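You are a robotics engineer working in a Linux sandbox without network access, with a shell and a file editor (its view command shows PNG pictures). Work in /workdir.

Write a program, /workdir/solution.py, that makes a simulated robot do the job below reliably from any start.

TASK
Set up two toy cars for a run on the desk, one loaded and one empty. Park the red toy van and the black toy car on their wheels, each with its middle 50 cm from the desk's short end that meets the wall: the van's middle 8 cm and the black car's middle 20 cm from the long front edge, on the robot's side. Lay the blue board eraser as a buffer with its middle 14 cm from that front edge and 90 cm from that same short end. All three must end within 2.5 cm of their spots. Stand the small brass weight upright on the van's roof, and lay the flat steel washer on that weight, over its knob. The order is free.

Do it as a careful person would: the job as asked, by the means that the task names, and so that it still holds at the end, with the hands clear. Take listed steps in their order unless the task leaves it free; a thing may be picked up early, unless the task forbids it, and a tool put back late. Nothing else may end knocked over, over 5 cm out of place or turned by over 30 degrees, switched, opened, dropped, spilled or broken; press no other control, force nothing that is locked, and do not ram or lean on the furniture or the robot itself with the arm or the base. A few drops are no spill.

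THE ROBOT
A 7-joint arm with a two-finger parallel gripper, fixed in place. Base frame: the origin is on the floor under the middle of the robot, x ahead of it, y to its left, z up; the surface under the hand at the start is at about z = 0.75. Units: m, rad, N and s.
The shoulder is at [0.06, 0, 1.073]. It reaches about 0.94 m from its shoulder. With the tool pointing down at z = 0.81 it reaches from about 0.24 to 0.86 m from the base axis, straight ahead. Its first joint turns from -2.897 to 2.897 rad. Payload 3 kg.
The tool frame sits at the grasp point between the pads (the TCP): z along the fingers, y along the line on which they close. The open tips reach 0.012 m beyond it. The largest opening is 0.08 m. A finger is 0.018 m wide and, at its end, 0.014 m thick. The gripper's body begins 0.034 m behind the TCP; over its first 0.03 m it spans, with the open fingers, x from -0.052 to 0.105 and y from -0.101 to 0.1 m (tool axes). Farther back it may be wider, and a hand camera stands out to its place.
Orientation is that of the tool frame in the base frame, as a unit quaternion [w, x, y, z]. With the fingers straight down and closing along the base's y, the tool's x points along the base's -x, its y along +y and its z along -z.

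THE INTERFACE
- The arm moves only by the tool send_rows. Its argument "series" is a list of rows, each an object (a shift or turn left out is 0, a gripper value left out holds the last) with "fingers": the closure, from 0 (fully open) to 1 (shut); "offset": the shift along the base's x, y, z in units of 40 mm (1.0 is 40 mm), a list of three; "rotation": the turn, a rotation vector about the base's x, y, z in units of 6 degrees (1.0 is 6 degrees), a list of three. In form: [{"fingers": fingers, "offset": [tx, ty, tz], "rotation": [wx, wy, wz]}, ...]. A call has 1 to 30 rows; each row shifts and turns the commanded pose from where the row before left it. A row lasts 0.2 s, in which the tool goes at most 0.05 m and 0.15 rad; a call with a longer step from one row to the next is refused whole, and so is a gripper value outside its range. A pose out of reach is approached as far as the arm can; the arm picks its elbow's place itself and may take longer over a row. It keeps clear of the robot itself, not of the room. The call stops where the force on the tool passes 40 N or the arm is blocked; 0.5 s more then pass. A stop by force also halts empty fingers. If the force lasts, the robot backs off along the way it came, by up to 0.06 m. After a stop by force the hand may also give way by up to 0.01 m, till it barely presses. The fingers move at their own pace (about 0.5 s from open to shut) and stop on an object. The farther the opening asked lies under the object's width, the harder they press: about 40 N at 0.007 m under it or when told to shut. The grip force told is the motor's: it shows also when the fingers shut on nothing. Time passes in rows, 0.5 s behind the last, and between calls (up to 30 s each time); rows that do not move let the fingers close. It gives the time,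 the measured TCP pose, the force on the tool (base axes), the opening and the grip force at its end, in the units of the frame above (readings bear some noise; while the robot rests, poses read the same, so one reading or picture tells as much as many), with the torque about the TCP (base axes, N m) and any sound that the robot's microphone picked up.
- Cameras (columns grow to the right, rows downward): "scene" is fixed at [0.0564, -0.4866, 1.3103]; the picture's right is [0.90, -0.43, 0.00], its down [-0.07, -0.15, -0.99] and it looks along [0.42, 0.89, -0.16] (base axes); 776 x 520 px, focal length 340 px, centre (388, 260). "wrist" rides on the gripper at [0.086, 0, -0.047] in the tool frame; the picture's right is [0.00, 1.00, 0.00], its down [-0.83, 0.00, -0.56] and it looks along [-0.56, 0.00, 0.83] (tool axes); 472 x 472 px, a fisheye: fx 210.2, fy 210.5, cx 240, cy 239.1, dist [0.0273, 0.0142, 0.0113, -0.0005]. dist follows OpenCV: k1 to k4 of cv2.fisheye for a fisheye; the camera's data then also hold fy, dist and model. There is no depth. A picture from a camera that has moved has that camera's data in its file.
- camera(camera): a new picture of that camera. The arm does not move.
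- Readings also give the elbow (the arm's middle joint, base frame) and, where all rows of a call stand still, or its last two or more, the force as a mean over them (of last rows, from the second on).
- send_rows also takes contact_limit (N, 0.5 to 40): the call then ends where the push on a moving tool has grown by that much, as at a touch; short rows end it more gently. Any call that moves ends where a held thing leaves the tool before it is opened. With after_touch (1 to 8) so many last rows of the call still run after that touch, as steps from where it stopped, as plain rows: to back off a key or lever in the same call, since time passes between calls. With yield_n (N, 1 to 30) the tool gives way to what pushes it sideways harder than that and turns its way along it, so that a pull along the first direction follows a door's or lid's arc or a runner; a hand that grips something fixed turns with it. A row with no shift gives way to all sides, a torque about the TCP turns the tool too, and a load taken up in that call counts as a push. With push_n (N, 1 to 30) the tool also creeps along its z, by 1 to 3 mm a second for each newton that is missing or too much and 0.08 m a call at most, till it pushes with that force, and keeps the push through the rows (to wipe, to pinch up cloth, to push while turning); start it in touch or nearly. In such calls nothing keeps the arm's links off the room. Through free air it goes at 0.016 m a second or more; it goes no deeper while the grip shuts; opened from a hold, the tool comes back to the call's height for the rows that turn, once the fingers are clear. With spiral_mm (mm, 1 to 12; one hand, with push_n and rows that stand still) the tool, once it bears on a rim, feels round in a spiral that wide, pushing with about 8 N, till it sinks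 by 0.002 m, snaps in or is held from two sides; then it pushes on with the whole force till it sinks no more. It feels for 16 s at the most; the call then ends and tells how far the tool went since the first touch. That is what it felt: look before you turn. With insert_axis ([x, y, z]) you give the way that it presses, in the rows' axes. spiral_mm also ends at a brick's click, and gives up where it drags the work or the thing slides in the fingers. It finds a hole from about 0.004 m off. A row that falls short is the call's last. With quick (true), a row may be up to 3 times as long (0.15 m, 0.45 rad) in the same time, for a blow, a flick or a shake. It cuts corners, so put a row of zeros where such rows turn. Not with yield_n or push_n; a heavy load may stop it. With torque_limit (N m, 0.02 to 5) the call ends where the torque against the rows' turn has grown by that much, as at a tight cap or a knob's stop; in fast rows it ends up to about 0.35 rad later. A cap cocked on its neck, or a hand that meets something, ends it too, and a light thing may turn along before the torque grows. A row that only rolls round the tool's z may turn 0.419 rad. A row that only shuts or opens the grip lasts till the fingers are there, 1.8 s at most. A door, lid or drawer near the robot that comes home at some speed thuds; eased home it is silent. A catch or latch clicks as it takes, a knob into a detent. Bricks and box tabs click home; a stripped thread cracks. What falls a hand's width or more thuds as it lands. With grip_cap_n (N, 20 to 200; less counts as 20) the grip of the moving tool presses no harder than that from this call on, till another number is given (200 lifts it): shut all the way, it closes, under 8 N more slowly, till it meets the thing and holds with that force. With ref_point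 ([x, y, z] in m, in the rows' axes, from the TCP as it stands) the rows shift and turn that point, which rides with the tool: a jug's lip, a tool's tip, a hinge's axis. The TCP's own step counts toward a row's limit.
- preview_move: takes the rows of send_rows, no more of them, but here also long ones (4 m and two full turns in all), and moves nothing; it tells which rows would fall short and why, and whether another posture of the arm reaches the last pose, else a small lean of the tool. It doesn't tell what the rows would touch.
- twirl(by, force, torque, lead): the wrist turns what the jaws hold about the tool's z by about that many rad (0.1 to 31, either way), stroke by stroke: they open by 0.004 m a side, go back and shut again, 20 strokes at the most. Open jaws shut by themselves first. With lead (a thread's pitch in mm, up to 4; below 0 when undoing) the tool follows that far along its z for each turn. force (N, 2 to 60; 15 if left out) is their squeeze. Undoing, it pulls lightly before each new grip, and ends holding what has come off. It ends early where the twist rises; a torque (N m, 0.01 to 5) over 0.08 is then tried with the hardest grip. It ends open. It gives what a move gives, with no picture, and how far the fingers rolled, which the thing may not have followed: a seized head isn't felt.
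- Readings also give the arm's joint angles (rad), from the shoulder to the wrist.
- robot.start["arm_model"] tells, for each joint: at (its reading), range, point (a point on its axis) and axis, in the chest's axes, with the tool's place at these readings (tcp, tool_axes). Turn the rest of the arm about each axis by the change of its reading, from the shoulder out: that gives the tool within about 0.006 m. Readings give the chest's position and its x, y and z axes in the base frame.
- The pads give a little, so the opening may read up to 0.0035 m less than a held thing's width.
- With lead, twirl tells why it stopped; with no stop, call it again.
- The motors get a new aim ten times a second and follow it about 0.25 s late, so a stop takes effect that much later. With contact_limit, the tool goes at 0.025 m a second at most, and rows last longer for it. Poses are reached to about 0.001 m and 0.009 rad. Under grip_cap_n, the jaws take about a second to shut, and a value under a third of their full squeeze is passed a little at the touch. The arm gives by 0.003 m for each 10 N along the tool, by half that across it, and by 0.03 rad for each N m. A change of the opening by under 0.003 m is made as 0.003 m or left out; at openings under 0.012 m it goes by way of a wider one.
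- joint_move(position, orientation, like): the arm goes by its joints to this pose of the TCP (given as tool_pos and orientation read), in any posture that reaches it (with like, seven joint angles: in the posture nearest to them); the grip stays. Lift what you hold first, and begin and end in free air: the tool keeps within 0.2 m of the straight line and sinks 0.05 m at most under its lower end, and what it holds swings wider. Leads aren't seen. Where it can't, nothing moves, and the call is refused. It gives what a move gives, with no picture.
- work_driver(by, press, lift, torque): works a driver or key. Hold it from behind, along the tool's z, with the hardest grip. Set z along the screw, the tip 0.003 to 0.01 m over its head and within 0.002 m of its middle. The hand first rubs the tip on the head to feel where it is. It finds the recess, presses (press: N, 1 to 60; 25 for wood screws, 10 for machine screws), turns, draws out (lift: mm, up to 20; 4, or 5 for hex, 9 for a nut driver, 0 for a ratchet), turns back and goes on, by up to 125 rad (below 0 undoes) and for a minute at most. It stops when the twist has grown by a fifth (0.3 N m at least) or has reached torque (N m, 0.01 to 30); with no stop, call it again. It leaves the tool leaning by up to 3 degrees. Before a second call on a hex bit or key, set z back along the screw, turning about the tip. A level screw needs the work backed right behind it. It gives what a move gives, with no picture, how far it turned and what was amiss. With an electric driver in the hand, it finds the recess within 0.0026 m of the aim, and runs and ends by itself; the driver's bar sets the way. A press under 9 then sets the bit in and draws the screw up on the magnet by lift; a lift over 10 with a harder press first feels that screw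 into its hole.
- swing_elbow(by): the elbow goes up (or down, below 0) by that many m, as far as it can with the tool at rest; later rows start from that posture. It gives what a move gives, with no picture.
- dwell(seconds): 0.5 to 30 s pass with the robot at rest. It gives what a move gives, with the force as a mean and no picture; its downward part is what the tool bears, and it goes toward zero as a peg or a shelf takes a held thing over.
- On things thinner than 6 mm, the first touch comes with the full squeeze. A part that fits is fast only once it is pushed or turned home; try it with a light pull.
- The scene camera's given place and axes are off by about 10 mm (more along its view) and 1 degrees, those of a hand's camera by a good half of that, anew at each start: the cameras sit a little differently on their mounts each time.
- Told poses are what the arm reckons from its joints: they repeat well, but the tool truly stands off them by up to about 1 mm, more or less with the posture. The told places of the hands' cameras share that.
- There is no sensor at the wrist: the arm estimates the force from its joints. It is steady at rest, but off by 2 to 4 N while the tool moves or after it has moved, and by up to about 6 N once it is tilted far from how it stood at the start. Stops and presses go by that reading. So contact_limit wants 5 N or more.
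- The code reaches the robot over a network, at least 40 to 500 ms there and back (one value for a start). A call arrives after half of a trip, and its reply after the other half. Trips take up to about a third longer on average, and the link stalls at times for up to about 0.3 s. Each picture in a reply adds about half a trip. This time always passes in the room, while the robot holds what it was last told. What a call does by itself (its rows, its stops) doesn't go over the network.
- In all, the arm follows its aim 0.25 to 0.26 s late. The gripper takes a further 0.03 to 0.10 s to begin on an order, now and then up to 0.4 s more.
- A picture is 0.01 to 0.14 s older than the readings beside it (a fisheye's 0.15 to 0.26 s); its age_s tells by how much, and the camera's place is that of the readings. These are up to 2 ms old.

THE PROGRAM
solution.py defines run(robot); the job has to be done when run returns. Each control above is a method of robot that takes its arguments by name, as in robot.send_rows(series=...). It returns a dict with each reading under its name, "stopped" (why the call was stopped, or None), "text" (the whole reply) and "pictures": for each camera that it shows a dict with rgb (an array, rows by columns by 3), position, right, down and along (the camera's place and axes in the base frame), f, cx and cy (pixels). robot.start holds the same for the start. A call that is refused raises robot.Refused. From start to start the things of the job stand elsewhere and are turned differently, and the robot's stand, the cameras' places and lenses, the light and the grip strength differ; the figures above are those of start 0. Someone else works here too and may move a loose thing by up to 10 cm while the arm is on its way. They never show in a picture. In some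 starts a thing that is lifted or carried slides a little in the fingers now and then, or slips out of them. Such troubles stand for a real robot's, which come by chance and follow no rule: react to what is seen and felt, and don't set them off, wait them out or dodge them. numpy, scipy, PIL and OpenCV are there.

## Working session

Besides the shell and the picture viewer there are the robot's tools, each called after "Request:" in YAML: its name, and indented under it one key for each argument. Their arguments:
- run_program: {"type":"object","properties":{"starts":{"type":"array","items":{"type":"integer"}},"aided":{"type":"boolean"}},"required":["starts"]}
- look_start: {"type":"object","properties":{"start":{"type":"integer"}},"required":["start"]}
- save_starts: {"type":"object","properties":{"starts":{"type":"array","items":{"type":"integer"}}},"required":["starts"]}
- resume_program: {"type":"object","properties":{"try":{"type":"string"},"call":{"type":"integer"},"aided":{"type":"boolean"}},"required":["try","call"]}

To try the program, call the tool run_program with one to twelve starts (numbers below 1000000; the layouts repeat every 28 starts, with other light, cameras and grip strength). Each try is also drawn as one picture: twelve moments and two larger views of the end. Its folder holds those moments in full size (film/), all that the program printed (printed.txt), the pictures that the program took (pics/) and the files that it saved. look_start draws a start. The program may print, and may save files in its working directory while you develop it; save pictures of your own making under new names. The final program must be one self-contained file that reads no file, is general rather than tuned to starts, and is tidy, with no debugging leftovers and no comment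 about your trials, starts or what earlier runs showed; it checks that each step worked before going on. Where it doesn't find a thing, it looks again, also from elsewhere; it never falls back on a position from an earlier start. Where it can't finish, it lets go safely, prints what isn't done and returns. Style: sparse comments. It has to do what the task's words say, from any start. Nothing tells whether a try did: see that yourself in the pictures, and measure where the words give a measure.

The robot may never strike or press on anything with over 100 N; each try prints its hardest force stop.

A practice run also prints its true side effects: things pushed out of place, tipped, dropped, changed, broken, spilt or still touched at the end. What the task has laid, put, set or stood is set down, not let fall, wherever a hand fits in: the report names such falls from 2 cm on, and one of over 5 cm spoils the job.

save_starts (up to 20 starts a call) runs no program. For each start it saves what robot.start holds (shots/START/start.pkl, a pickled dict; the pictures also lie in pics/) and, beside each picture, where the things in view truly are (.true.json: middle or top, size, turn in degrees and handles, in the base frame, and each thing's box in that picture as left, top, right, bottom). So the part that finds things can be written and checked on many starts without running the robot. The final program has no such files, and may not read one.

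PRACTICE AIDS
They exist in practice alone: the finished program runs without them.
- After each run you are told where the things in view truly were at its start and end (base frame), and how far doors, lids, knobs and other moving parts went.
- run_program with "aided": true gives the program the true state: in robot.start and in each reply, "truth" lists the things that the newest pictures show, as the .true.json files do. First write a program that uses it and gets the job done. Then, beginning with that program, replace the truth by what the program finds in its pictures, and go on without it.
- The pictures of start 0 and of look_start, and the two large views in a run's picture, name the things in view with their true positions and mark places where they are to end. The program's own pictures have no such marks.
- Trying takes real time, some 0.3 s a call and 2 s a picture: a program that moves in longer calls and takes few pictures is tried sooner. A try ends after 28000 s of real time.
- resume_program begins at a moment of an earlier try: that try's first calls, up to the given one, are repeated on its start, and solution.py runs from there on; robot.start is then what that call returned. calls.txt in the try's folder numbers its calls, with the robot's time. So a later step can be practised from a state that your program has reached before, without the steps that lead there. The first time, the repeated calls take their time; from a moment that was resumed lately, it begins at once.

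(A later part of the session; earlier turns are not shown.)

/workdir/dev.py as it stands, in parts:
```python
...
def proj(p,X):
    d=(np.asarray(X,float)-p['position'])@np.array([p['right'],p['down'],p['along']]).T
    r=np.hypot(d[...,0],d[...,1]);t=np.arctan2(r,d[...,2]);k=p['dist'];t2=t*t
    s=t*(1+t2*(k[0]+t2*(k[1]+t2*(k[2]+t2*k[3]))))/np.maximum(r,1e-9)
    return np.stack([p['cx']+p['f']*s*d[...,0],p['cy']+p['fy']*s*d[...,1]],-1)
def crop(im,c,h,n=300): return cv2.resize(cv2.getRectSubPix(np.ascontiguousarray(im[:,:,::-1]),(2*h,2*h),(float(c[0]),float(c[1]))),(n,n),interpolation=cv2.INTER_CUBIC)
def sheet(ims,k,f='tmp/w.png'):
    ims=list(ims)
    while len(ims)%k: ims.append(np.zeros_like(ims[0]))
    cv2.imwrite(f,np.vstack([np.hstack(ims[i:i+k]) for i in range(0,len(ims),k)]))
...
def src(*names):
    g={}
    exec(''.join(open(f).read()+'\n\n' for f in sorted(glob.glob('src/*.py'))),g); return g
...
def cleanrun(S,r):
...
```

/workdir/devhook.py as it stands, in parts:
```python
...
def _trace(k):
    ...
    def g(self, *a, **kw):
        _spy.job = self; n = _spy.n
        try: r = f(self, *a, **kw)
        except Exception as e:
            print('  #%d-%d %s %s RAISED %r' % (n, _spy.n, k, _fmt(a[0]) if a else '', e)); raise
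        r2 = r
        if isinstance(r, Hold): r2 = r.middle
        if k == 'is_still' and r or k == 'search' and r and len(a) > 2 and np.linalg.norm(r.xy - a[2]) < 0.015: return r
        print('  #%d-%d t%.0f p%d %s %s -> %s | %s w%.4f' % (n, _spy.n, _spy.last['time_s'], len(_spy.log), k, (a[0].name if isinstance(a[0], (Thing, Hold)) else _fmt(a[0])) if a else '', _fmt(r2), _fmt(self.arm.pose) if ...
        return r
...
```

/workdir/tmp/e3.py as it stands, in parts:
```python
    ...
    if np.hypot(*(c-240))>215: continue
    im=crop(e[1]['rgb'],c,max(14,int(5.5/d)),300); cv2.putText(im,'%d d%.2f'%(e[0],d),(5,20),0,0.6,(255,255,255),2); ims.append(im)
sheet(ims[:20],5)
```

Request:
run_program:
  starts: [90252,90281,90310,90339,90368,90397,90426,90455,90484,90513,90542,90571]

```text
start 90252: the program ran to its end; ended at 1116 s after 539 calls; force stops 0; side effects: none; picture: runs/072_start90252/film.png
truly, at the start (base frame, m): red toy van middle [0.513, 0.18, 0.764], turned 45.0 degrees; oak desk middle [0.717, 0.384, 0.375], turned 45.0 degrees; black toy car middle [0.757, 0.354, 0.762], turned -17.0 degrees; board eraser middle [0.307, 0.443, 0.764], turned 45.0 degrees; twenty gram weight middle [0.606, 0.1, 0.758], turned 114.0 degrees; washer middle [0.626, 0.077, 0.751], turned -137.0 degrees
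truly, at the end (base frame, m): red toy van middle [0.212, 0.466, 0.764], turned -45.0 degrees; oak desk middle [0.717, 0.384, 0.375], turned 45.0 degrees; black toy car middle [0.721, 0.38, 0.762], turned -36.0 degrees; board eraser middle [0.538, 0.224, 0.764], turned -135.0 degrees; twenty gram weight middle [0.202, 0.473, 0.782], turned -155.0 degrees; washer middle [0.201, 0.473, 0.785], turned -142.0 degrees; microphone head middle [0.504, 0.511, 0.87], turned to -0.0 degrees (shut 0.0, open 35.0); kit leaflet middle [0.407, 0.634, 0.751], its own corners [[0.418, 0.543, 0.75], [0.496, 0.614, 0.751], [0.397, 0.724, 0.75], [0.319, 0.653, 0.75]], 100% lying open; desk microphone middle [0.504, 0.511, 0.8], turned 45.0 degrees; phone home key middle [0.397, 0.751, 0.761], slid to -0.0 (shut 0.0, open 0.002); open bead bag middle [0.264, 0.853, 0.759]; top right desk drawer middle [0.437, 0.444, 0.614], slid to 0.0 (shut 0.0, open 0.4); pen middle [0.453, 0.781, 0.765], turned 48.0 degrees
truly, parts that move: microphone head turns from 0 (shut) to 35 (open) degrees: -0 at the start, -0 to -0 on the way, -0 at the end; top left desk drawer slides from 0 (shut) to 400 (open) mm: 0 at the start, 0 to 0 on the way, 0 at the end; phone home key slides from 0 (shut) to 2 (open) mm: -0 at the start, -0 to -0 on the way, -0 at the end; monitor screen turns from 0 (shut) to 15 (open) degrees: -0 at the start, -0 to -0 on the way, -0 at the end; top right desk drawer slides from 0 (shut) to 400 (open) mm: 0 at the start, 0 to 0 on the way, 0 at the end; red van front left wheel turns from 0 (shut) to 360 (open) degrees: 0 at the start, -3.9 to 0 on the way, -3.9 at the end; red van rear left wheel turns from 0 (shut) to 360 (open) degrees: 0 at the start, 0 to 0 on the way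, 0 at the end; blue car front right wheel turns from 0 (shut) to 360 (open) degrees: 2.1 at the start, 1.9 to 64.5 on the way, 64.5 at the end
red van: it slipped from the fingers
black car: it slipped from the fingers
black car: the fingers landed on something
black car: the fingers landed on something
black car: the fingers landed on something
black car: the fingers landed on something
black car: the fingers landed on something
black car: the fingers landed on something
black car: the fingers landed on something
black car: the fingers landed on something
black car: the fingers landed on something
Not done: black car

start 90281: the program ran to its end; ended at 514 s after 249 calls; force stops 0; side effects: none; picture: runs/072_start90281/film.png
truly, at the start (base frame, m): red toy van middle [0.569, 0.17, 0.764], turned 45.0 degrees; oak desk middle [0.787, 0.384, 0.375], turned 45.0 degrees; black toy car middle [0.827, 0.354, 0.762], turned -17.0 degrees; board eraser middle [0.484, 0.351, 0.764], turned 45.0 degrees; twenty gram weight middle [0.409, 0.361, 0.758], turned 116.0 degrees; washer middle [0.497, 0.243, 0.751], turned 117.0 degrees; soft measuring tape middle [0.847, -0.062, 0.757], its own corners [[0.821, -0.083, 0.751], [1.049, -0.266, 0.75], [1.062, -0.256, 0.75], [0.82, -0.083, 0.767]], 57% lying open
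truly, at the end (base frame, m): red toy van middle [0.285, 0.465, 0.764], turned -45.0 degrees; oak desk middle [0.787, 0.384, 0.375], turned 45.0 degrees; black toy car middle [0.371, 0.551, 0.762], turned -46.0 degrees; board eraser middle [0.609, 0.224, 0.764], turned -135.0 degrees; twenty gram weight middle [0.276, 0.473, 0.782], turned 116.0 degrees; washer middle [0.277, 0.473, 0.785], turned 118.0 degrees; microphone head middle [0.575, 0.511, 0.87], turned to -0.0 degrees (shut 0.0, open 35.0); kit leaflet middle [0.478, 0.634, 0.751], its own corners [[0.489, 0.543, 0.75], [0.567, 0.614, 0.751], [0.467, 0.724, 0.75], [0.389, 0.653, 0.75]], 100% lying open; desk microphone middle [0.575, 0.511, 0.8], turned 45.0 degrees; open bead bag middle [0.335, 0.853, 0.759]; top right desk drawer middle [0.508, 0.444, 0.614], slid to 0.0 (shut 0.0, open 0.4); pen middle [0.524, 0.781, 0.765], turned 48.0 degrees
truly, parts that move: microphone head turns from 0 (shut) to 35 (open) degrees: -0 at the start, -0 to -0 on the way, -0 at the end; top left desk drawer slides from 0 (shut) to 400 (open) mm: 0 at the start, 0 to 0 on the way, 0 at the end; phone home key slides from 0 (shut) to 2 (open) mm: -0 at the start, -0 to -0 on the way, -0 at the end; monitor screen turns from 0 (shut) to 15 (open) degrees: -0 at the start, -0 to -0 on the way, -0 at the end; top right desk drawer slides from 0 (shut) to 400 (open) mm: 0 at the start, 0 to 0 on the way, 0 at the end; red van front left wheel turns from 0 (shut) to 360 (open) degrees: 0 at the start, -2.1 to 0.7 on the way, 0.7 at the end; red van rear left wheel turns from 0 (shut) to 360 (open) degrees: 0 at the start, -4.7 to 0 on the way, -2 at the end; microphone mute key slides from 0 (shut) to 2 (open) mm: -0 at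 the start, -0 to -0 on the way, -0 at the end
Done.

start 90310: the program ran to its end; ended at 564 s after 273 calls; force stops 0; side effects: none; picture: runs/072_start90310/film.png
truly, at the start (base frame, m): red toy van middle [0.636, 0.266, 0.764], turned 45.0 degrees; oak desk middle [0.752, 0.42, 0.375], turned 45.0 degrees; black toy car middle [0.817, 0.392, 0.762], turned -17.0 degrees; board eraser middle [0.536, 0.361, 0.764], turned 45.0 degrees; twenty gram weight middle [0.321, 0.469, 0.758], turned 45.0 degrees; washer middle [0.548, 0.134, 0.751], turned -15.0 degrees; portable drive middle [0.707, 0.371, 0.761], turned 124.0 degrees; microphone mute key middle [0.54, 0.546, 0.925], slid to -0.0 (shut 0.0, open 0.002); microphone head middle [0.54, 0.546, 0.87], turned to -0.0 degrees (shut 0.0, open 35.0); blue toy car middle [0.649, 0.455, 0.762], turned -56.0 degrees; soft measuring tape middle [0.811, -0.027, 0.757], its own corners [[0.785, -0.048, 0.751], [1.014, -0.231, 0.75], [1.026, -0.221, 0.75], [0.785, -0.048, 0.767]], 57% lying open; desk microphone middle [0.54, 0.546, 0.8], turned 45.0 degrees
truly, at the end (base frame, m): red toy van middle [0.248, 0.503, 0.764], turned -45.0 degrees; oak desk middle [0.752, 0.42, 0.375], turned 45.0 degrees; black toy car middle [0.335, 0.586, 0.762], turned -45.0 degrees; board eraser middle [0.573, 0.261, 0.764], turned 45.0 degrees; twenty gram weight middle [0.239, 0.511, 0.782], turned 46.0 degrees; washer middle [0.237, 0.511, 0.785], turned -10.0 degrees; microphone head middle [0.54, 0.546, 0.87], turned to -0.0 degrees (shut 0.0, open 35.0); kit leaflet middle [0.443, 0.669, 0.751], its own corners [[0.453, 0.579, 0.75], [0.531, 0.649, 0.751], [0.432, 0.759, 0.75],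 [0.354, 0.689, 0.75]], 100% lying open; desk microphone middle [0.54, 0.546, 0.8], turned 45.0 degrees; phone home key middle [0.433, 0.786, 0.761], slid to -0.0 (shut 0.0, open 0.002); open bead bag middle [0.3, 0.889, 0.759]; top right desk drawer middle [0.472, 0.479, 0.614], slid to 0.0 (shut 0.0, open 0.4); pen middle [0.489, 0.817, 0.765], turned 48.0 degrees; top left desk drawer middle [0.166, 0.786, 0.614], slid to 0.0 (shut 0.0, open 0.4)
truly, parts that move: microphone mute key slides from 0 (shut) to 2 (open) mm: -0 at the start, -0 to -0 on the way, -0 at the end; microphone head turns from 0 (shut) to 35 (open) degrees: -0 at the start, -0 to -0 on the way, -0 at the end; top left desk drawer slides from 0 (shut) to 400 (open) mm: 0 at the start, 0 to 0 on the way, 0 at the end; phone home key slides from 0 (shut) to 2 (open) mm: -0 at the start, -0 to -0 on the way, -0 at the end; monitor screen turns from 0 (shut) to 15 (open) degrees: -0 at the start, -0 to -0 on the way, -0 at the end; top right desk drawer slides from 0 (shut) to 400 (open) mm: 0 at the start, 0 to 0 on the way, 0 at the end; red van rear left wheel turns from 0 (shut) to 360 (open) degrees: 0 at the start, -1.6 to 0 on the way, -1 at the end; red van front left wheel turns from 0 (shut) to 360 (open) degrees: 0 at the start, 0 to 0.9 on the way, 0.9 at the end
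brass weight: the brass weight has moved
Done.

start 90339: the program ran to its end; ended at 794 s after 324 calls; force stops 0; side effects: none; picture: runs/072_start90339/film.png
truly, at the start (base frame, m): red toy van middle [0.599, 0.153, 0.764], turned 45.0 degrees; oak desk middle [0.787, 0.384, 0.375], turned 45.0 degrees; black toy car middle [0.827, 0.353, 0.762], turned -17.0 degrees; board eraser middle [0.403, 0.379, 0.764], turned 45.0 degrees; twenty gram weight middle [0.414, 0.266, 0.758], turned -94.0 degrees; washer middle [0.637, 0.061, 0.751], turned -157.0 degrees
truly, at the end (base frame, m): red toy van middle [0.283, 0.468, 0.764], turned -46.0 degrees; oak desk middle [0.787, 0.384, 0.375], turned 45.0 degrees; black toy car middle [0.364, 0.55, 0.762], turned -43.0 degrees; board eraser middle [0.606, 0.225, 0.764], turned 45.0 degrees; twenty gram weight middle [0.274, 0.475, 0.782], turned -94.0 degrees; washer middle [0.273, 0.475, 0.785], turned -160.0 degrees; microphone mute key middle [0.575, 0.511, 0.925], slid to -0.0 (shut 0.0, open 0.002); microphone head middle [0.575, 0.511, 0.87], turned to -0.0 degrees (shut 0.0, open 35.0); kit leaflet middle [0.478, 0.633, 0.751], its own corners [[0.489, 0.543, 0.75], [0.567, 0.614, 0.751], [0.468, 0.724, 0.75], [0.39, 0.653, 0.75]], 100% lying open; desk microphone middle [0.575, 0.511, 0.8], turned 45.0 degrees; phone home key middle [0.468, 0.751, 0.761], slid to -0.0 (shut 0.0, open 0.002); open bead bag middle [0.335, 0.853, 0.759]; top right desk drawer middle [0.508, 0.444, 0.614], slid to 0.0 (shut 0.0, open 0.4); pen middle [0.524, 0.781, 0.765], turned 48.0 degrees
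truly, parts that move: microphone mute key slides from 0 (shut) to 2 (open) mm: -0 at the start, -0 to -0 on the way, -0 at the end; microphone head turns from 0 (shut) to 35 (open) degrees: -0 at the start, -0 to -0 on the way, -0 at the end; top left desk drawer slides from 0 (shut) to 400 (open) mm: 0 at the start, 0 to 0 on the way, 0 at the end; phone home key slides from 0 (shut) to 2 (open) mm: -0 at the start, -0 to -0 on the way, -0 at the end; monitor screen turns from 0 (shut) to 15 (open) degrees: -0 at the start, -0 to -0 on the way, -0 at the end; top right desk drawer slides from 0 (shut) to 400 (open) mm: 0 at the start, 0 to 0 on the way, 0 at the end; blue car rear right wheel turns from 0 (shut) to 360 (open) degrees: 2.1 at the start, 0.2 to 2.1 on the way, 0.2 at the end; red van front left wheel turns from 0 (shut) to 360 (open) degrees: 0 at the start, 0 to 120.5 on the way, 62.4 at the end
red van: it slipped from the fingers
red van: it slipped from the fingers
black car: it slipped from the fingers
black car: it slipped from the fingers
Done.

start 90368: the program ran to its end; ended at 573 s after 269 calls; force stops 0; side effects: none; picture: runs/072_start90368/film.png
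truly, at the start (base frame, m): red toy van middle [0.655, 0.235, 0.764], turned 45.0 degrees; oak desk middle [0.787, 0.384, 0.375], turned 45.0 degrees; black toy car middle [0.827, 0.354, 0.762], turned -17.0 degrees; board eraser middle [0.455, 0.317, 0.764], turned 45.0 degrees; twenty gram weight middle [0.61, 0.426, 0.758], turned 77.0 degrees; washer middle [0.574, 0.141, 0.751], turned 51.0 degrees; microphone mute key middle [0.575, 0.511, 0.925], slid to -0.0 (shut 0.0, open 0.002); microphone head middle [0.575, 0.511, 0.87], turned to -0.0 degrees (shut 0.0, open 35.0); blue toy car middle [0.684, 0.42, 0.762], turned -56.0 degrees; desk microphone middle [0.575, 0.511, 0.8], turned 45.0 degrees; portable drive middle [0.742, 0.335, 0.761], turned 124.0 degrees; top right desk drawer middle [0.508, 0.444, 0.614], slid to 0.0 (shut 0.0, open 0.4); white bottle cap middle [0.689, 0.548, 0.76], turned 45.0 degrees; kit leaflet middle [0.478, 0.634, 0.751], its own corners [[0.489, 0.543, 0.75], [0.567, 0.614, 0.751], [0.467, 0.724, 0.75], [0.389, 0.653, 0.75]], 100% lying open
truly, at the end (base frame, m): red toy van middle [0.285, 0.467, 0.764], turned -46.0 degrees; oak desk middle [0.787, 0.384, 0.375], turned 45.0 degrees; black toy car middle [0.37, 0.551, 0.762], turned -45.0 degrees; twenty gram weight middle [0.275, 0.475, 0.782], turned 1.0 degrees; washer middle [0.274, 0.476, 0.785], turned 52.0 degrees; microphone mute key middle [0.575, 0.511, 0.925], slid to -0.0 (shut 0.0, open 0.002); microphone head middle [0.575, 0.511, 0.87], turned to -0.0 degrees (shut 0.0, open 35.0); kit leaflet middle [0.478, 0.634, 0.751], its own corners [[0.489, 0.543, 0.75], [0.567, 0.614, 0.751], [0.467, 0.724, 0.75], [0.389, 0.653, 0.75]], 100% lying open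; desk microphone middle [0.575, 0.511, 0.8], turned 45.0 degrees; phone home key middle [0.468, 0.751, 0.761], slid to -0.0 (shut 0.0, open 0.002); open bead bag middle [0.335, 0.853, 0.759]; top right desk drawer middle [0.508, 0.444, 0.614], slid to 0.0 (shut 0.0, open 0.4); pen middle [0.524, 0.781, 0.765], turned 48.0 degrees
truly, parts that move: microphone mute key slides from 0 (shut) to 2 (open) mm: -0 at the start, -0 to -0 on the way, -0 at the end; microphone head turns from 0 (shut) to 35 (open) degrees: -0 at the start, -0 to -0 on the way, -0 at the end; top right desk drawer slides from 0 (shut) to 400 (open) mm: 0 at the start, 0 to 0 on the way, 0 at the end; phone home key slides from 0 (shut) to 2 (open) mm: -0 at the start, -0 to -0 on the way, -0 at the end; top left desk drawer slides from 0 (shut) to 400 (open) mm: 0 at the start, 0 to 0 on the way, 0 at the end; monitor screen turns from 0 (shut) to 15 (open) degrees: -0 at the start, -0 to -0 on the way, -0 at the end; red van rear left wheel turns from 0 (shut) to 360 (open) degrees: 0 at the start, 0 to 3.1 on the way, 3.1 at the end; red van front left wheel turns from 0 (shut) to 360 (open) degrees: 0 at the start, 0 to 3.3 on the way, 3.2 at the end
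Done.

start 90397: the program ran to its end; ended at 620 s after 305 calls; force stops 0; side effects: none; picture: runs/072_start90397/film.png
truly, at the start (base frame, m): red toy van middle [0.595, 0.165, 0.764], turned 45.0 degrees; oak desk middle [0.717, 0.313, 0.375], turned 45.0 degrees; black toy car middle [0.757, 0.283, 0.762], turned -17.0 degrees; board eraser middle [0.415, 0.159, 0.764], turned 45.0 degrees; twenty gram weight middle [0.269, 0.258, 0.758], turned -44.0 degrees; washer middle [0.636, 0.015, 0.751], turned 65.0 degrees; microphone mute key middle [0.504, 0.44, 0.925], slid to -0.0 (shut 0.0, open 0.002); microphone head middle [0.504, 0.44, 0.87], turned to -0.0 degrees (shut 0.0, open 35.0); kit leaflet middle [0.407, 0.563, 0.751], its own corners [[0.418, 0.473, 0.75], [0.496, 0.543, 0.751], [0.397, 0.653, 0.75], [0.319, 0.583, 0.75]], 100% lying open; desk microphone middle [0.504, 0.44, 0.8], turned 45.0 degrees
truly, at the end (base frame, m): red toy van middle [0.214, 0.397, 0.764], turned -45.0 degrees; oak desk middle [0.717, 0.313, 0.375], turned 45.0 degrees; black toy car middle [0.299, 0.482, 0.762], turned -45.0 degrees; board eraser middle [0.539, 0.156, 0.764], turned 45.0 degrees; twenty gram weight middle [0.205, 0.405, 0.782], turned -179.0 degrees; washer middle [0.204, 0.405, 0.785], turned 61.0 degrees; black car front right wheel middle [0.309, 0.458, 0.756], turned to 0.3 degrees (shut 0.0, open 360.0); microphone mute key middle [0.504, 0.44, 0.925], slid to -0.0 (shut 0.0, open 0.002); microphone head middle [0.504, 0.44, 0.87], turned to -0.0 degrees (shut 0.0, open 35.0); kit leaflet middle [0.407, 0.563, 0.751], its own corners [[0.418, 0.473, 0.75], [0.496, 0.543, 0.751], [0.397, 0.653, 0.75],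 [0.319, 0.583, 0.75]], 100% lying open; desk microphone middle [0.504, 0.44, 0.8], turned 45.0 degrees; phone home key middle [0.398, 0.68, 0.761], slid to -0.0 (shut 0.0, open 0.002); open bead bag middle [0.265, 0.782, 0.759]; top right desk drawer middle [0.437, 0.373, 0.614], slid to 0.0 (shut 0.0, open 0.4); pen middle [0.453, 0.711, 0.765], turned 48.0 degrees
truly, parts that move: microphone mute key slides from 0 (shut) to 2 (open) mm: -0 at the start, -0 to -0 on the way, -0 at the end; microphone head turns from 0 (shut) to 35 (open) degrees: -0 at the start, -0 to -0 on the way, -0 at the end; top left desk drawer slides from 0 (shut) to 400 (open) mm: 0 at the start, 0 to 0 on the way, 0 at the end; phone home key slides from 0 (shut) to 2 (open) mm: -0 at the start, -0 to -0 on the way, -0 at the end; monitor screen turns from 0 (shut) to 15 (open) degrees: -0 at the start, -0 to -0 on the way, -0 at the end; top right desk drawer slides from 0 (shut) to 400 (open) mm: 0 at the start, 0 to 0 on the way, 0 at the end; red van rear left wheel turns from 0 (shut) to 360 (open) degrees: 0 at the start, -721.2 to 0 on the way, -713.5 at the end; monitor power key slides from 0 (shut) to 2 (open) mm: -0 at the start, -0 to -0 on the way, -0 at the end
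red van: it slipped from the fingers
brass weight: it slipped from the fingers
Done.

start 90426: the program ran to its end; ended at 957 s after 430 calls; force stops 0; side effects: none; picture: runs/072_start90426/film.png
truly, at the start (base frame, m): red toy van middle [0.633, 0.224, 0.764], turned 45.0 degrees; oak desk middle [0.752, 0.349, 0.375], turned 45.0 degrees; black toy car middle [0.792, 0.318, 0.762], turned -17.0 degrees; board eraser middle [0.387, 0.421, 0.764], turned 45.0 degrees; twenty gram weight middle [0.402, 0.368, 0.758], turned 74.0 degrees; washer middle [0.724, -0.115, 0.751], turned 107.0 degrees; microphone mute key middle [0.54, 0.476, 0.925], slid to -0.0 (shut 0.0, open 0.002); microphone head middle [0.54, 0.476, 0.87], turned to -0.0 degrees (shut 0.0, open 35.0); desk microphone middle [0.54, 0.476, 0.8], turned 45.0 degrees; blue toy car middle [0.649, 0.384, 0.762], turned -56.0 degrees; portable drive middle [0.707, 0.3, 0.761], turned 124.0 degrees
truly, at the end (base frame, m): red toy van middle [0.243, 0.427, 0.764], turned -45.0 degrees; oak desk middle [0.752, 0.349, 0.375], turned 45.0 degrees; black toy car middle [0.334, 0.516, 0.762], turned -45.0 degrees; board eraser middle [0.573, 0.189, 0.764], turned 45.0 degrees; twenty gram weight middle [0.235, 0.435, 0.782], turned 77.0 degrees; washer middle [0.235, 0.435, 0.785], turned 124.0 degrees; black car front right wheel middle [0.344, 0.492, 0.756], turned to 303.0 degrees (shut 0.0, open 360.0); microphone head middle [0.54, 0.476, 0.87], turned to -0.0 degrees (shut 0.0, open 35.0); kit leaflet middle [0.443, 0.598, 0.751], its own corners [[0.453, 0.508, 0.75], [0.531, 0.578, 0.751], [0.432, 0.688, 0.75], [0.354, 0.618, 0.75]], 100% lying open;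 desk microphone middle [0.54, 0.476, 0.8], turned 45.0 degrees; phone home key middle [0.433, 0.716, 0.761], slid to -0.0 (shut 0.0, open 0.002); open bead bag middle [0.3, 0.818, 0.759]; top right desk drawer middle [0.472, 0.408, 0.614], slid to 0.0 (shut 0.0, open 0.4); pen middle [0.489, 0.746, 0.765], turned 48.0 degrees
truly, parts that move: microphone mute key slides from 0 (shut) to 2 (open) mm: -0 at the start, -0 to -0 on the way, -0 at the end; microphone head turns from 0 (shut) to 35 (open) degrees: -0 at the start, -0 to -0 on the way, -0 at the end; phone home key slides from 0 (shut) to 2 (open) mm: -0 at the start, -0 to -0 on the way, -0 at the end; top left desk drawer slides from 0 (shut) to 400 (open) mm: 0 at the start, 0 to 0 on the way, 0 at the end; monitor screen turns from 0 (shut) to 15 (open) degrees: -0 at the start, -0 to -0 on the way, -0 at the end; top right desk drawer slides from 0 (shut) to 400 (open) mm: 0 at the start, 0 to 0 on the way, 0 at the end; monitor power key slides from 0 (shut) to 2 (open) mm: -0 at the start, -0 to -0 on the way, -0 at the end; red van rear right wheel turns from 0 (shut) to 360 (open) degrees: 0 at the start, -707.3 to 0 on the way, -707.3 at the end
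red van: it slipped from the fingers
red van: it slipped from the fingers
black car: it slipped from the fingers
black car: it slipped from the fingers
Done.

start 90455: the program ran to its end; ended at 698 s after 305 calls; force stops 0; side effects: none; picture: runs/072_start90455/film.png
truly, at the start (base frame, m): red toy van middle [0.646, 0.123, 0.764], turned 45.0 degrees; oak desk middle [0.752, 0.278, 0.375], turned 45.0 degrees; black toy car middle [0.792, 0.247, 0.762], turned -17.0 degrees; board eraser middle [0.357, 0.347, 0.764], turned 45.0 degrees; twenty gram weight middle [0.518, 0.054, 0.758], turned 18.0 degrees; washer middle [0.67, -0.067, 0.751], turned -164.0 degrees; microphone mute key middle [0.54, 0.405, 0.925], slid to -0.0 (shut 0.0, open 0.002); microphone head middle [0.54, 0.405, 0.87], turned to -0.0 degrees (shut 0.0, open 35.0); kit leaflet middle [0.443, 0.528, 0.751], its own corners [[0.453, 0.437, 0.75], [0.531, 0.508, 0.751], [0.432, 0.618, 0.75], [0.354, 0.547, 0.75]], 100% lying open; desk microphone middle [0.54, 0.405, 0.8], turned 45.0 degrees; microphone cord middle [0.617, 0.539, 0.781]; pen middle [0.489, 0.675, 0.765], turned 48.0 degrees; monitor screen middle [0.657, 0.706, 1.033], turned to -0.0 degrees (shut 0.0, open 15.0); white bottle cap middle [0.654, 0.442, 0.76], turned 45.0 degrees; mobile phone middle [0.479, 0.692, 0.755], turned 45.0 degrees; blue toy car middle [0.649, 0.314, 0.762], turned -56.0 degrees
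truly, at the end (base frame, m): red toy van middle [0.249, 0.359, 0.764], turned -46.0 degrees; oak desk middle [0.752, 0.278, 0.375], turned 45.0 degrees; black toy car middle [0.335, 0.443, 0.762], turned -45.0 degrees; board eraser middle [0.574, 0.117, 0.764], turned 45.0 degrees; twenty gram weight middle [0.24, 0.365, 0.782], turned 18.0 degrees; washer middle [0.24, 0.367, 0.785], turned -134.0 degrees; microphone head middle [0.54, 0.405, 0.87], turned to -0.0 degrees (shut 0.0, open 35.0); kit leaflet middle [0.443, 0.528, 0.751], its own corners [[0.453, 0.437, 0.75], [0.531, 0.508, 0.751], [0.432, 0.618, 0.75], [0.354, 0.547, 0.75]], 100% lying open; desk microphone middle [0.54, 0.405, 0.8], turned 45.0 degrees; open bead bag middle [0.3, 0.747, 0.759]; top right desk drawer middle [0.472, 0.338, 0.614], slid to 0.0 (shut 0.0, open 0.4); pen middle [0.489, 0.675, 0.765], turned 48.0 degrees
truly, parts that move: microphone mute key slides from 0 (shut) to 2 (open) mm: -0 at the start, -0 to -0 on the way, -0 at the end; microphone head turns from 0 (shut) to 35 (open) degrees: -0 at the start, -0 to -0 on the way, -0 at the end; monitor screen turns from 0 (shut) to 15 (open) degrees: -0 at the start, -0 to -0 on the way, -0 at the end; top left desk drawer slides from 0 (shut) to 400 (open) mm: 0 at the start, 0 to 0 on the way, 0 at the end; phone home key slides from 0 (shut) to 2 (open) mm: -0 at the start, -0 to -0 on the way, -0 at the end; top right desk drawer slides from 0 (shut) to 400 (open) mm: 0 at the start, 0 to 0 on the way, 0 at the end; red van rear left wheel turns from 0 (shut) to 360 (open) degrees: 0 at the start, -7 to 0 on the way, -7 at the end; monitor power key slides from 0 (shut) to 2 (open) mm: -0 at the start, -0 to -0 on the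 way, -0 at the end
Done.

start 90484: the program ran to its end; ended at 590 s after 283 calls; force stops 0; side effects: none; picture: runs/072_start90484/film.png
truly, at the start (base frame, m): red toy van middle [0.617, 0.219, 0.764], turned 45.0 degrees; oak desk middle [0.787, 0.384, 0.375], turned 45.0 degrees; black toy car middle [0.827, 0.354, 0.762], turned -17.0 degrees; board eraser middle [0.545, 0.361, 0.764], turned 45.0 degrees; twenty gram weight middle [0.537, 0.264, 0.758], turned -133.0 degrees; washer middle [0.514, 0.286, 0.751], turned 32.0 degrees; kit leaflet middle [0.478, 0.634, 0.751], its own corners [[0.489, 0.543, 0.75], [0.567, 0.614, 0.751], [0.467, 0.724, 0.75], [0.389, 0.653, 0.75]], 100% lying open; microphone mute key middle [0.575, 0.511, 0.925], slid to -0.0 (shut 0.0, open 0.002); top left desk drawer middle [0.201, 0.751, 0.614], slid to 0.0 (shut 0.0, open 0.4); open bead bag middle [0.335, 0.853, 0.759]; microphone head middle [0.575, 0.511, 0.87], turned to -0.0 degrees (shut 0.0, open 35.0); phone home key middle [0.468, 0.751, 0.761], slid to -0.0 (shut 0.0, open 0.002); desk microphone middle [0.575, 0.511, 0.8], turned 45.0 degrees
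truly, at the end (base frame, m): red toy van middle [0.284, 0.467, 0.764], turned -45.0 degrees; oak desk middle [0.787, 0.384, 0.375], turned 45.0 degrees; black toy car middle [0.369, 0.55, 0.762], turned -45.0 degrees; board eraser middle [0.608, 0.224, 0.764], turned 44.0 degrees; twenty gram weight middle [0.276, 0.475, 0.782], turned -40.0 degrees; washer middle [0.274, 0.475, 0.785], turned 31.0 degrees; microphone mute key middle [0.575, 0.511, 0.925], slid to -0.0 (shut 0.0, open 0.002); microphone head middle [0.575, 0.511, 0.87], turned to -0.0 degrees (shut 0.0, open 35.0); kit leaflet middle [0.478, 0.634, 0.751], its own corners [[0.489, 0.543, 0.75], [0.567, 0.614, 0.751], [0.467, 0.724, 0.75], [0.389, 0.653, 0.75]], 100% lying open; desk microphone middle [0.575, 0.511, 0.8], turned 45.0 degrees; phone home key middle [0.468, 0.751, 0.761], slid to -0.0 (shut 0.0, open 0.002); open bead bag middle [0.335, 0.853, 0.759]; top right desk drawer middle [0.508, 0.444, 0.614], slid to 0.0 (shut 0.0, open 0.4); pen middle [0.524, 0.781, 0.765], turned 48.0 degrees
truly, parts that move: microphone mute key slides from 0 (shut) to 2 (open) mm: -0 at the start, -0 to -0 on the way, -0 at the end; top left desk drawer slides from 0 (shut) to 400 (open) mm: 0 at the start, 0 to 0 on the way, 0 at the end; microphone head turns from 0 (shut) to 35 (open) degrees: -0 at the start, -0 to -0 on the way, -0 at the end; phone home key slides from 0 (shut) to 2 (open) mm: -0 at the start, -0 to -0 on the way, -0 at the end; monitor screen turns from 0 (shut) to 15 (open) degrees: -0 at the start, -0 to -0 on the way, -0 at the end; top right desk drawer slides from 0 (shut) to 400 (open) mm: 0 at the start, 0 to 0 on the way, 0 at the end; red van rear left wheel turns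 from 0 (shut) to 360 (open) degrees: 0 at the start, -1116 to 0.1 on the way, -1109.5 at the end; red van front left wheel turns from 0 (shut) to 360 (open) degrees: 0 at the start, -253 to 0 on the way, -247.5 at the end
red van: it slipped from the fingers
brass weight: it slipped from the fingers
Done.

start 90513: the program ran to its end; ended at 611 s after 266 calls; force stops 0; side effects: none; picture: runs/072_start90513/film.png
truly, at the start (base frame, m): red toy van middle [0.593, 0.251, 0.764], turned 45.0 degrees; oak desk middle [0.717, 0.384, 0.375], turned 45.0 degrees; black toy car middle [0.757, 0.353, 0.762], turned -17.0 degrees; board eraser middle [0.35, 0.289, 0.764], turned 45.0 degrees; twenty gram weight middle [0.45, 0.298, 0.758], turned -34.0 degrees; washer middle [0.598, 0.044, 0.751], turned -23.0 degrees; microphone mute key middle [0.504, 0.511, 0.925], slid to -0.0 (shut 0.0, open 0.002)
truly, at the end (base frame, m): red toy van middle [0.215, 0.466, 0.764], turned -45.0 degrees; oak desk middle [0.717, 0.384, 0.375], turned 45.0 degrees; black toy car middle [0.301, 0.552, 0.762], turned -46.0 degrees; board eraser middle [0.54, 0.223, 0.764], turned 45.0 degrees; twenty gram weight middle [0.207, 0.475, 0.782], turned -36.0 degrees; washer middle [0.206, 0.475, 0.785], turned -23.0 degrees; black car front right wheel middle [0.31, 0.528, 0.756], turned to -1.2 degrees (shut 0.0, open 360.0); microphone mute key middle [0.504, 0.511, 0.925], slid to -0.0 (shut 0.0, open 0.002); microphone head middle [0.504, 0.511, 0.87], turned to -0.0 degrees (shut 0.0, open 35.0); kit leaflet middle [0.407, 0.633, 0.751], its own corners [[0.418, 0.543, 0.75], [0.496, 0.614, 0.751], [0.397, 0.724, 0.75], [0.319, 0.653, 0.75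]], 100% lying open; desk microphone middle [0.504, 0.511, 0.8], turned 45.0 degrees; phone home key middle [0.398, 0.751, 0.761], slid to -0.0 (shut 0.0, open 0.002); open bead bag middle [0.265, 0.853, 0.759]; top right desk drawer middle [0.437, 0.444, 0.614], slid to 0.0 (shut 0.0, open 0.4); pen middle [0.453, 0.781, 0.765], turned 48.0 degrees
truly, parts that move: microphone mute key slides from 0 (shut) to 2 (open) mm: -0 at the start, -0 to -0 on the way, -0 at the end; microphone head turns from 0 (shut) to 35 (open) degrees: -0 at the start, -0 to -0 on the way, -0 at the end; top left desk drawer slides from 0 (shut) to 400 (open) mm: 0 at the start, 0 to 0 on the way, 0 at the end; phone home key slides from 0 (shut) to 2 (open) mm: -0 at the start, -0 to -0 on the way, -0 at the end; monitor screen turns from 0 (shut) to 15 (open) degrees: -0 at the start, -0 to -0 on the way, -0 at the end; top right desk drawer slides from 0 (shut) to 400 (open) mm: 0 at the start, 0 to 0 on the way, 0 at the end; red van rear left wheel turns from 0 (shut) to 360 (open) degrees: 0 at the start, -2.9 to 0 on the way, -2.9 at the end; red van front left wheel turns from 0 (shut) to 360 (open) degrees: 0 at the start, -3.1 to 0 on the way, -2.8 at the end
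brass weight: it slipped from the fingers
Done.

start 90542: the program ran to its end; ended at 458 s after 217 calls; force stops 0; side effects: none; picture: runs/072_start90542/film.png
truly, at the start (base frame, m): red toy van middle [0.474, 0.095, 0.764], turned 45.0 degrees; oak desk middle [0.681, 0.349, 0.375], turned 45.0 degrees; black toy car middle [0.721, 0.318, 0.762], turned -17.0 degrees; board eraser middle [0.473, 0.269, 0.764], turned 45.0 degrees; twenty gram weight middle [0.297, 0.393, 0.758], turned -64.0 degrees; washer middle [0.368, 0.206, 0.751], turned 128.0 degrees; microphone mute key middle [0.469, 0.476, 0.925], slid to -0.0 (shut 0.0, open 0.002); microphone head middle [0.469, 0.476, 0.87], turned to -0.0 degrees (shut 0.0, open 35.0); blue toy car middle [0.578, 0.384, 0.762], turned -56.0 degrees; desk microphone middle [0.469, 0.476, 0.8], turned 45.0 degrees; portable drive middle [0.636, 0.3, 0.761], turned 124.0 degrees; red van front left wheel middle [0.483, 0.118, 0.756], turned to -0.9 degrees (shut 0.0, open 360.0); white bottle cap middle [0.583, 0.513, 0.76], turned 45.0 degrees; red van rear left wheel middle [0.451, 0.086, 0.756], turned to -0.9 degrees (shut 0.0, open 360.0); microphone cord middle [0.546, 0.61, 0.781]; kit leaflet middle [0.372, 0.598, 0.751], its own corners [[0.382, 0.508, 0.75], [0.46, 0.578, 0.751], [0.361, 0.688, 0.75], [0.283, 0.618, 0.75]], 100% lying open
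truly, at the end (base frame, m): red toy van middle [0.178, 0.432, 0.764], turned -45.0 degrees; oak desk middle [0.681, 0.349, 0.375], turned 45.0 degrees; black toy car middle [0.264, 0.516, 0.762], turned -46.0 degrees; board eraser middle [0.504, 0.19, 0.764], turned 45.0 degrees; twenty gram weight middle [0.169, 0.44, 0.782], turned -65.0 degrees; washer middle [0.167, 0.438, 0.785], turned 28.0 degrees; microphone head middle [0.469, 0.476, 0.87], turned to -0.0 degrees (shut 0.0, open 35.0); kit leaflet middle [0.372, 0.598, 0.751], its own corners [[0.382, 0.508, 0.75], [0.46, 0.578, 0.751], [0.361, 0.688, 0.75], [0.283, 0.618, 0.75]], 100% lying open; desk microphone middle [0.469, 0.476, 0.8], turned 45.0 degrees; phone home key middle [0.362, 0.716, 0.761], slid to -0.0 (shut 0.0, open 0.002); open bead bag middle [0.229, 0.818, 0.759]; top right desk drawer middle [0.401, 0.408, 0.614], slid to 0.0 (shut 0.0, open 0.4); pen middle [0.418, 0.746, 0.765], turned 48.0 degrees
truly, parts that move: microphone mute key slides from 0 (shut) to 2 (open) mm: -0 at the start, -0 to -0 on the way, -0 at the end; microphone head turns from 0 (shut) to 35 (open) degrees: -0 at the start, -0 to -0 on the way, -0 at the end; red van front left wheel turns from 0 (shut) to 360 (open) degrees: -0.9 at the start, -17.2 to -0.9 on the way, -17.2 at the end; red van rear left wheel turns from 0 (shut) to 360 (open) degrees: -0.9 at the start, -17.6 to -0.9 on the way, -17.6 at the end; phone home key slides from 0 (shut) to 2 (open) mm: -0 at the start, -0 to -0 on the way, -0 at the end; top left desk drawer slides from 0 (shut) to 400 (open) mm: 0 at the start, 0 to 0 on the way, 0 at the end; top right desk drawer slides from 0 (shut) to 400 (open) mm: 0 at the start, 0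 to 0 on the way, 0 at the end; monitor screen turns from 0 (shut) to 15 (open) degrees: -0 at the start, -0 to -0 on the way, -0 at the end
Done.

start 90571: the program ran to its end; ended at 791 s after 403 calls; force stops 0; side effects: none; picture: runs/072_start90571/film.png
truly, at the start (base frame, m): red toy van middle [0.605, 0.247, 0.764], turned 45.0 degrees; oak desk middle [0.717, 0.384, 0.375], turned 45.0 degrees; black toy car middle [0.757, 0.353, 0.762], turned -17.0 degrees; board eraser middle [0.38, 0.405, 0.764], turned 45.0 degrees; twenty gram weight middle [0.244, 0.367, 0.758], turned 106.0 degrees; washer middle [0.648, 0.049, 0.751], turned 32.0 degrees; microphone mute key middle [0.504, 0.511, 0.925], slid to -0.0 (shut 0.0, open 0.002); microphone head middle [0.504, 0.511, 0.87], turned to -0.0 degrees (shut 0.0, open 35.0); desk microphone middle [0.504, 0.511, 0.8], turned 45.0 degrees; kit leaflet middle [0.407, 0.633, 0.751], its own corners [[0.418, 0.543, 0.75], [0.496, 0.614, 0.751], [0.397, 0.724, 0.75], [0.319, 0.653, 0.75]], 100% lying open; blue toy car middle [0.614, 0.42, 0.762], turned -56.0 degrees; top right desk drawer middle [0.437, 0.444, 0.614], slid to 0.0 (shut 0.0, open 0.4)
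truly, at the end (base frame, m): red toy van middle [0.213, 0.468, 0.764], turned -45.0 degrees; oak desk middle [0.717, 0.384, 0.375], turned 45.0 degrees; black toy car middle [0.299, 0.552, 0.762], turned -45.0 degrees; board eraser middle [0.537, 0.226, 0.764], turned 45.0 degrees; twenty gram weight middle [0.204, 0.479, 0.782], turned 109.0 degrees; washer middle [0.204, 0.477, 0.785], turned 53.0 degrees; microphone mute key middle [0.504, 0.511, 0.925], slid to -0.0 (shut 0.0, open 0.002); microphone head middle [0.504, 0.511, 0.87], turned to -0.0 degrees (shut 0.0, open 35.0); kit leaflet middle [0.407, 0.633, 0.751], its own corners [[0.418, 0.543, 0.75], [0.496, 0.614, 0.751], [0.397, 0.724, 0.75], [0.319, 0.653, 0.75]], 100% lying open; desk microphone middle [0.504, 0.511, 0.8], turned 45.0 degrees; phone home key middle [0.398, 0.751, 0.761], slid to -0.0 (shut 0.0, open 0.002); open bead bag middle [0.265, 0.853, 0.759]; top right desk drawer middle [0.437, 0.444, 0.614], slid to 0.0 (shut 0.0, open 0.4); pen middle [0.453, 0.781, 0.765], turned 48.0 degrees; top left desk drawer middle [0.13, 0.751, 0.614], slid to 0.0 (shut 0.0, open 0.4)
truly, parts that move: microphone mute key slides from 0 (shut) to 2 (open) mm: -0 at the start, -0 to -0 on the way, -0 at the end; microphone head turns from 0 (shut) to 35 (open) degrees: -0 at the start, -0 to -0 on the way, -0 at the end; top right desk drawer slides from 0 (shut) to 400 (open) mm: 0 at the start, 0 to 0 on the way, 0 at the end; red van rear left wheel turns from 0 (shut) to 360 (open) degrees: 0 at the start, -123.1 to 0 on the way, -123.1 at the end; red van front left wheel turns from 0 (shut) to 360 (open) degrees: 0 at the start, 0 to 112 on the way, 91.7 at the end; top left desk drawer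 slides from 0 (shut) to 400 (open) mm: 0 at the start, 0 to 0 on the way, 0 at the end; phone home key slides from 0 (shut) to 2 (open) mm: -0 at the start, -0 to -0 on the way, -0 at the end; monitor screen turns from 0 (shut) to 15 (open) degrees: -0 at the start, -0 to -0 on the way, -0 at the end
red van: it slipped from the fingers
black car: it slipped from the fingers
brass weight: it slipped from the fingers
washer: it slipped from the fingers
washer: it slipped from the fingers
washer: the fingers did not get the washer
Done.
```

```bash
cd /workdir && sed -i 's/is_still/has_gone/g; s/k == .has_gone. and r or/k == "has_gone" and not r or/' devhook.py && sed -n 59,100p dev.py; python3 - <<'E'
import sys; sys.path.insert(0,'.'); sys.path.insert(0,'tmp')
from dev import *
S=src()
P=cleanrun(S,'072_start90252'); ims=[]
X=np.array([.73,.37,.762])
for e in P:
    c=proj(e[1],X); d=np.linalg.norm(e[1]['position']-X)
    if d>0.19 or np.hypot(*(c-240))>200: continue
    im=crop(e[1]['rgb'],c,max(14,int(20/d)),280); cv2.putText(im,'%d d%.2f'%(e[0],d),(5,20),0,0.6,(255,255,255),2); ims.append(im)
print(len(ims))
ims=ims[:14]+ims[-5:]
P=cleanrun(S,'072_start90368'); X=np.array([.608,.226,.764])
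for e in P[::-1]:
    d=np.linalg.norm(e[1]['position']-X)
    if d<0.19:
        im=crop(e[1]['rgb'],proj(e[1],X),int(20/d),280); cv2.putText(im,'90368 %d'%e[0],(5,20),0,0.6,(255,255,255),2); cv2.drawMarker(im,(140,140),(0,255,0)); ims.append(im); break
sheet(ims[:20],5)
E
```

```text
def cleanrun(S,r):
    "pictures of a run without the dev hook: list of (call, picture, reading)"
    from scipy.spatial.transform import Rotation
    fs=sorted(glob.glob('runs/%s/pics/*wrist.png'%r),key=lambda f:int(os.path.basename(f).split('_')[0]))
    calls=[0]+[int(l.split()[0]) for l in open('runs/%s/calls.txt'%r) if l.strip().endswith('camera')]
    M=np.array([[0,1,0],[-0.829,0,-0.5592],[-0.5592,0,0.829]]).T
    out=[]
    for c,f in zip(calls,fs):
        p=json.load(open(f[:-3]+'json')); p={k:np.array(v) if isinstance(v,list) else v for k,v in p.items()}; p['rgb']=cv2.imread(f)[:,:,::-1]
        R=Rotation.from_matrix(np.array([p['right'],p['down'],p['along']]).T@M.T)
        out.append((c,p,dict(tool_pos=p['position']-R.apply(S['LENS']),orientation=np.roll(R.as_quat(),1),gripper_width=0.08)))
    return out
def replay(S,r,n_end=None):
    "a Job after learn_desk, fed with the pictures of a run"
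    P=cleanrun(S,r); job=S['Job'].__new__(S['Job']); job.things={}; job.done=set(); job.room=None; mount=np.zeros(6); it=iter(P[1:])
    mk=lambda e: S['View'](e[1],e[2],mount,np.zeros(3))
    class A: pass
    job.arm=A(); job.arm.place=P[0][2]['tool_pos']; job.arm.robot=A(); job.arm.robot.start={'pictures':{'wrist':None}}; job.arm.look=lambda p=None: mk(P[0])
    job.seen=[]
    def over(*a): job.seen.append(mk(next(it))); return job.seen[-1]
    job.overlook=over; job.learn_desk(); job.P=P; job.mk=mk; job.mount=mount
    return job
50
```

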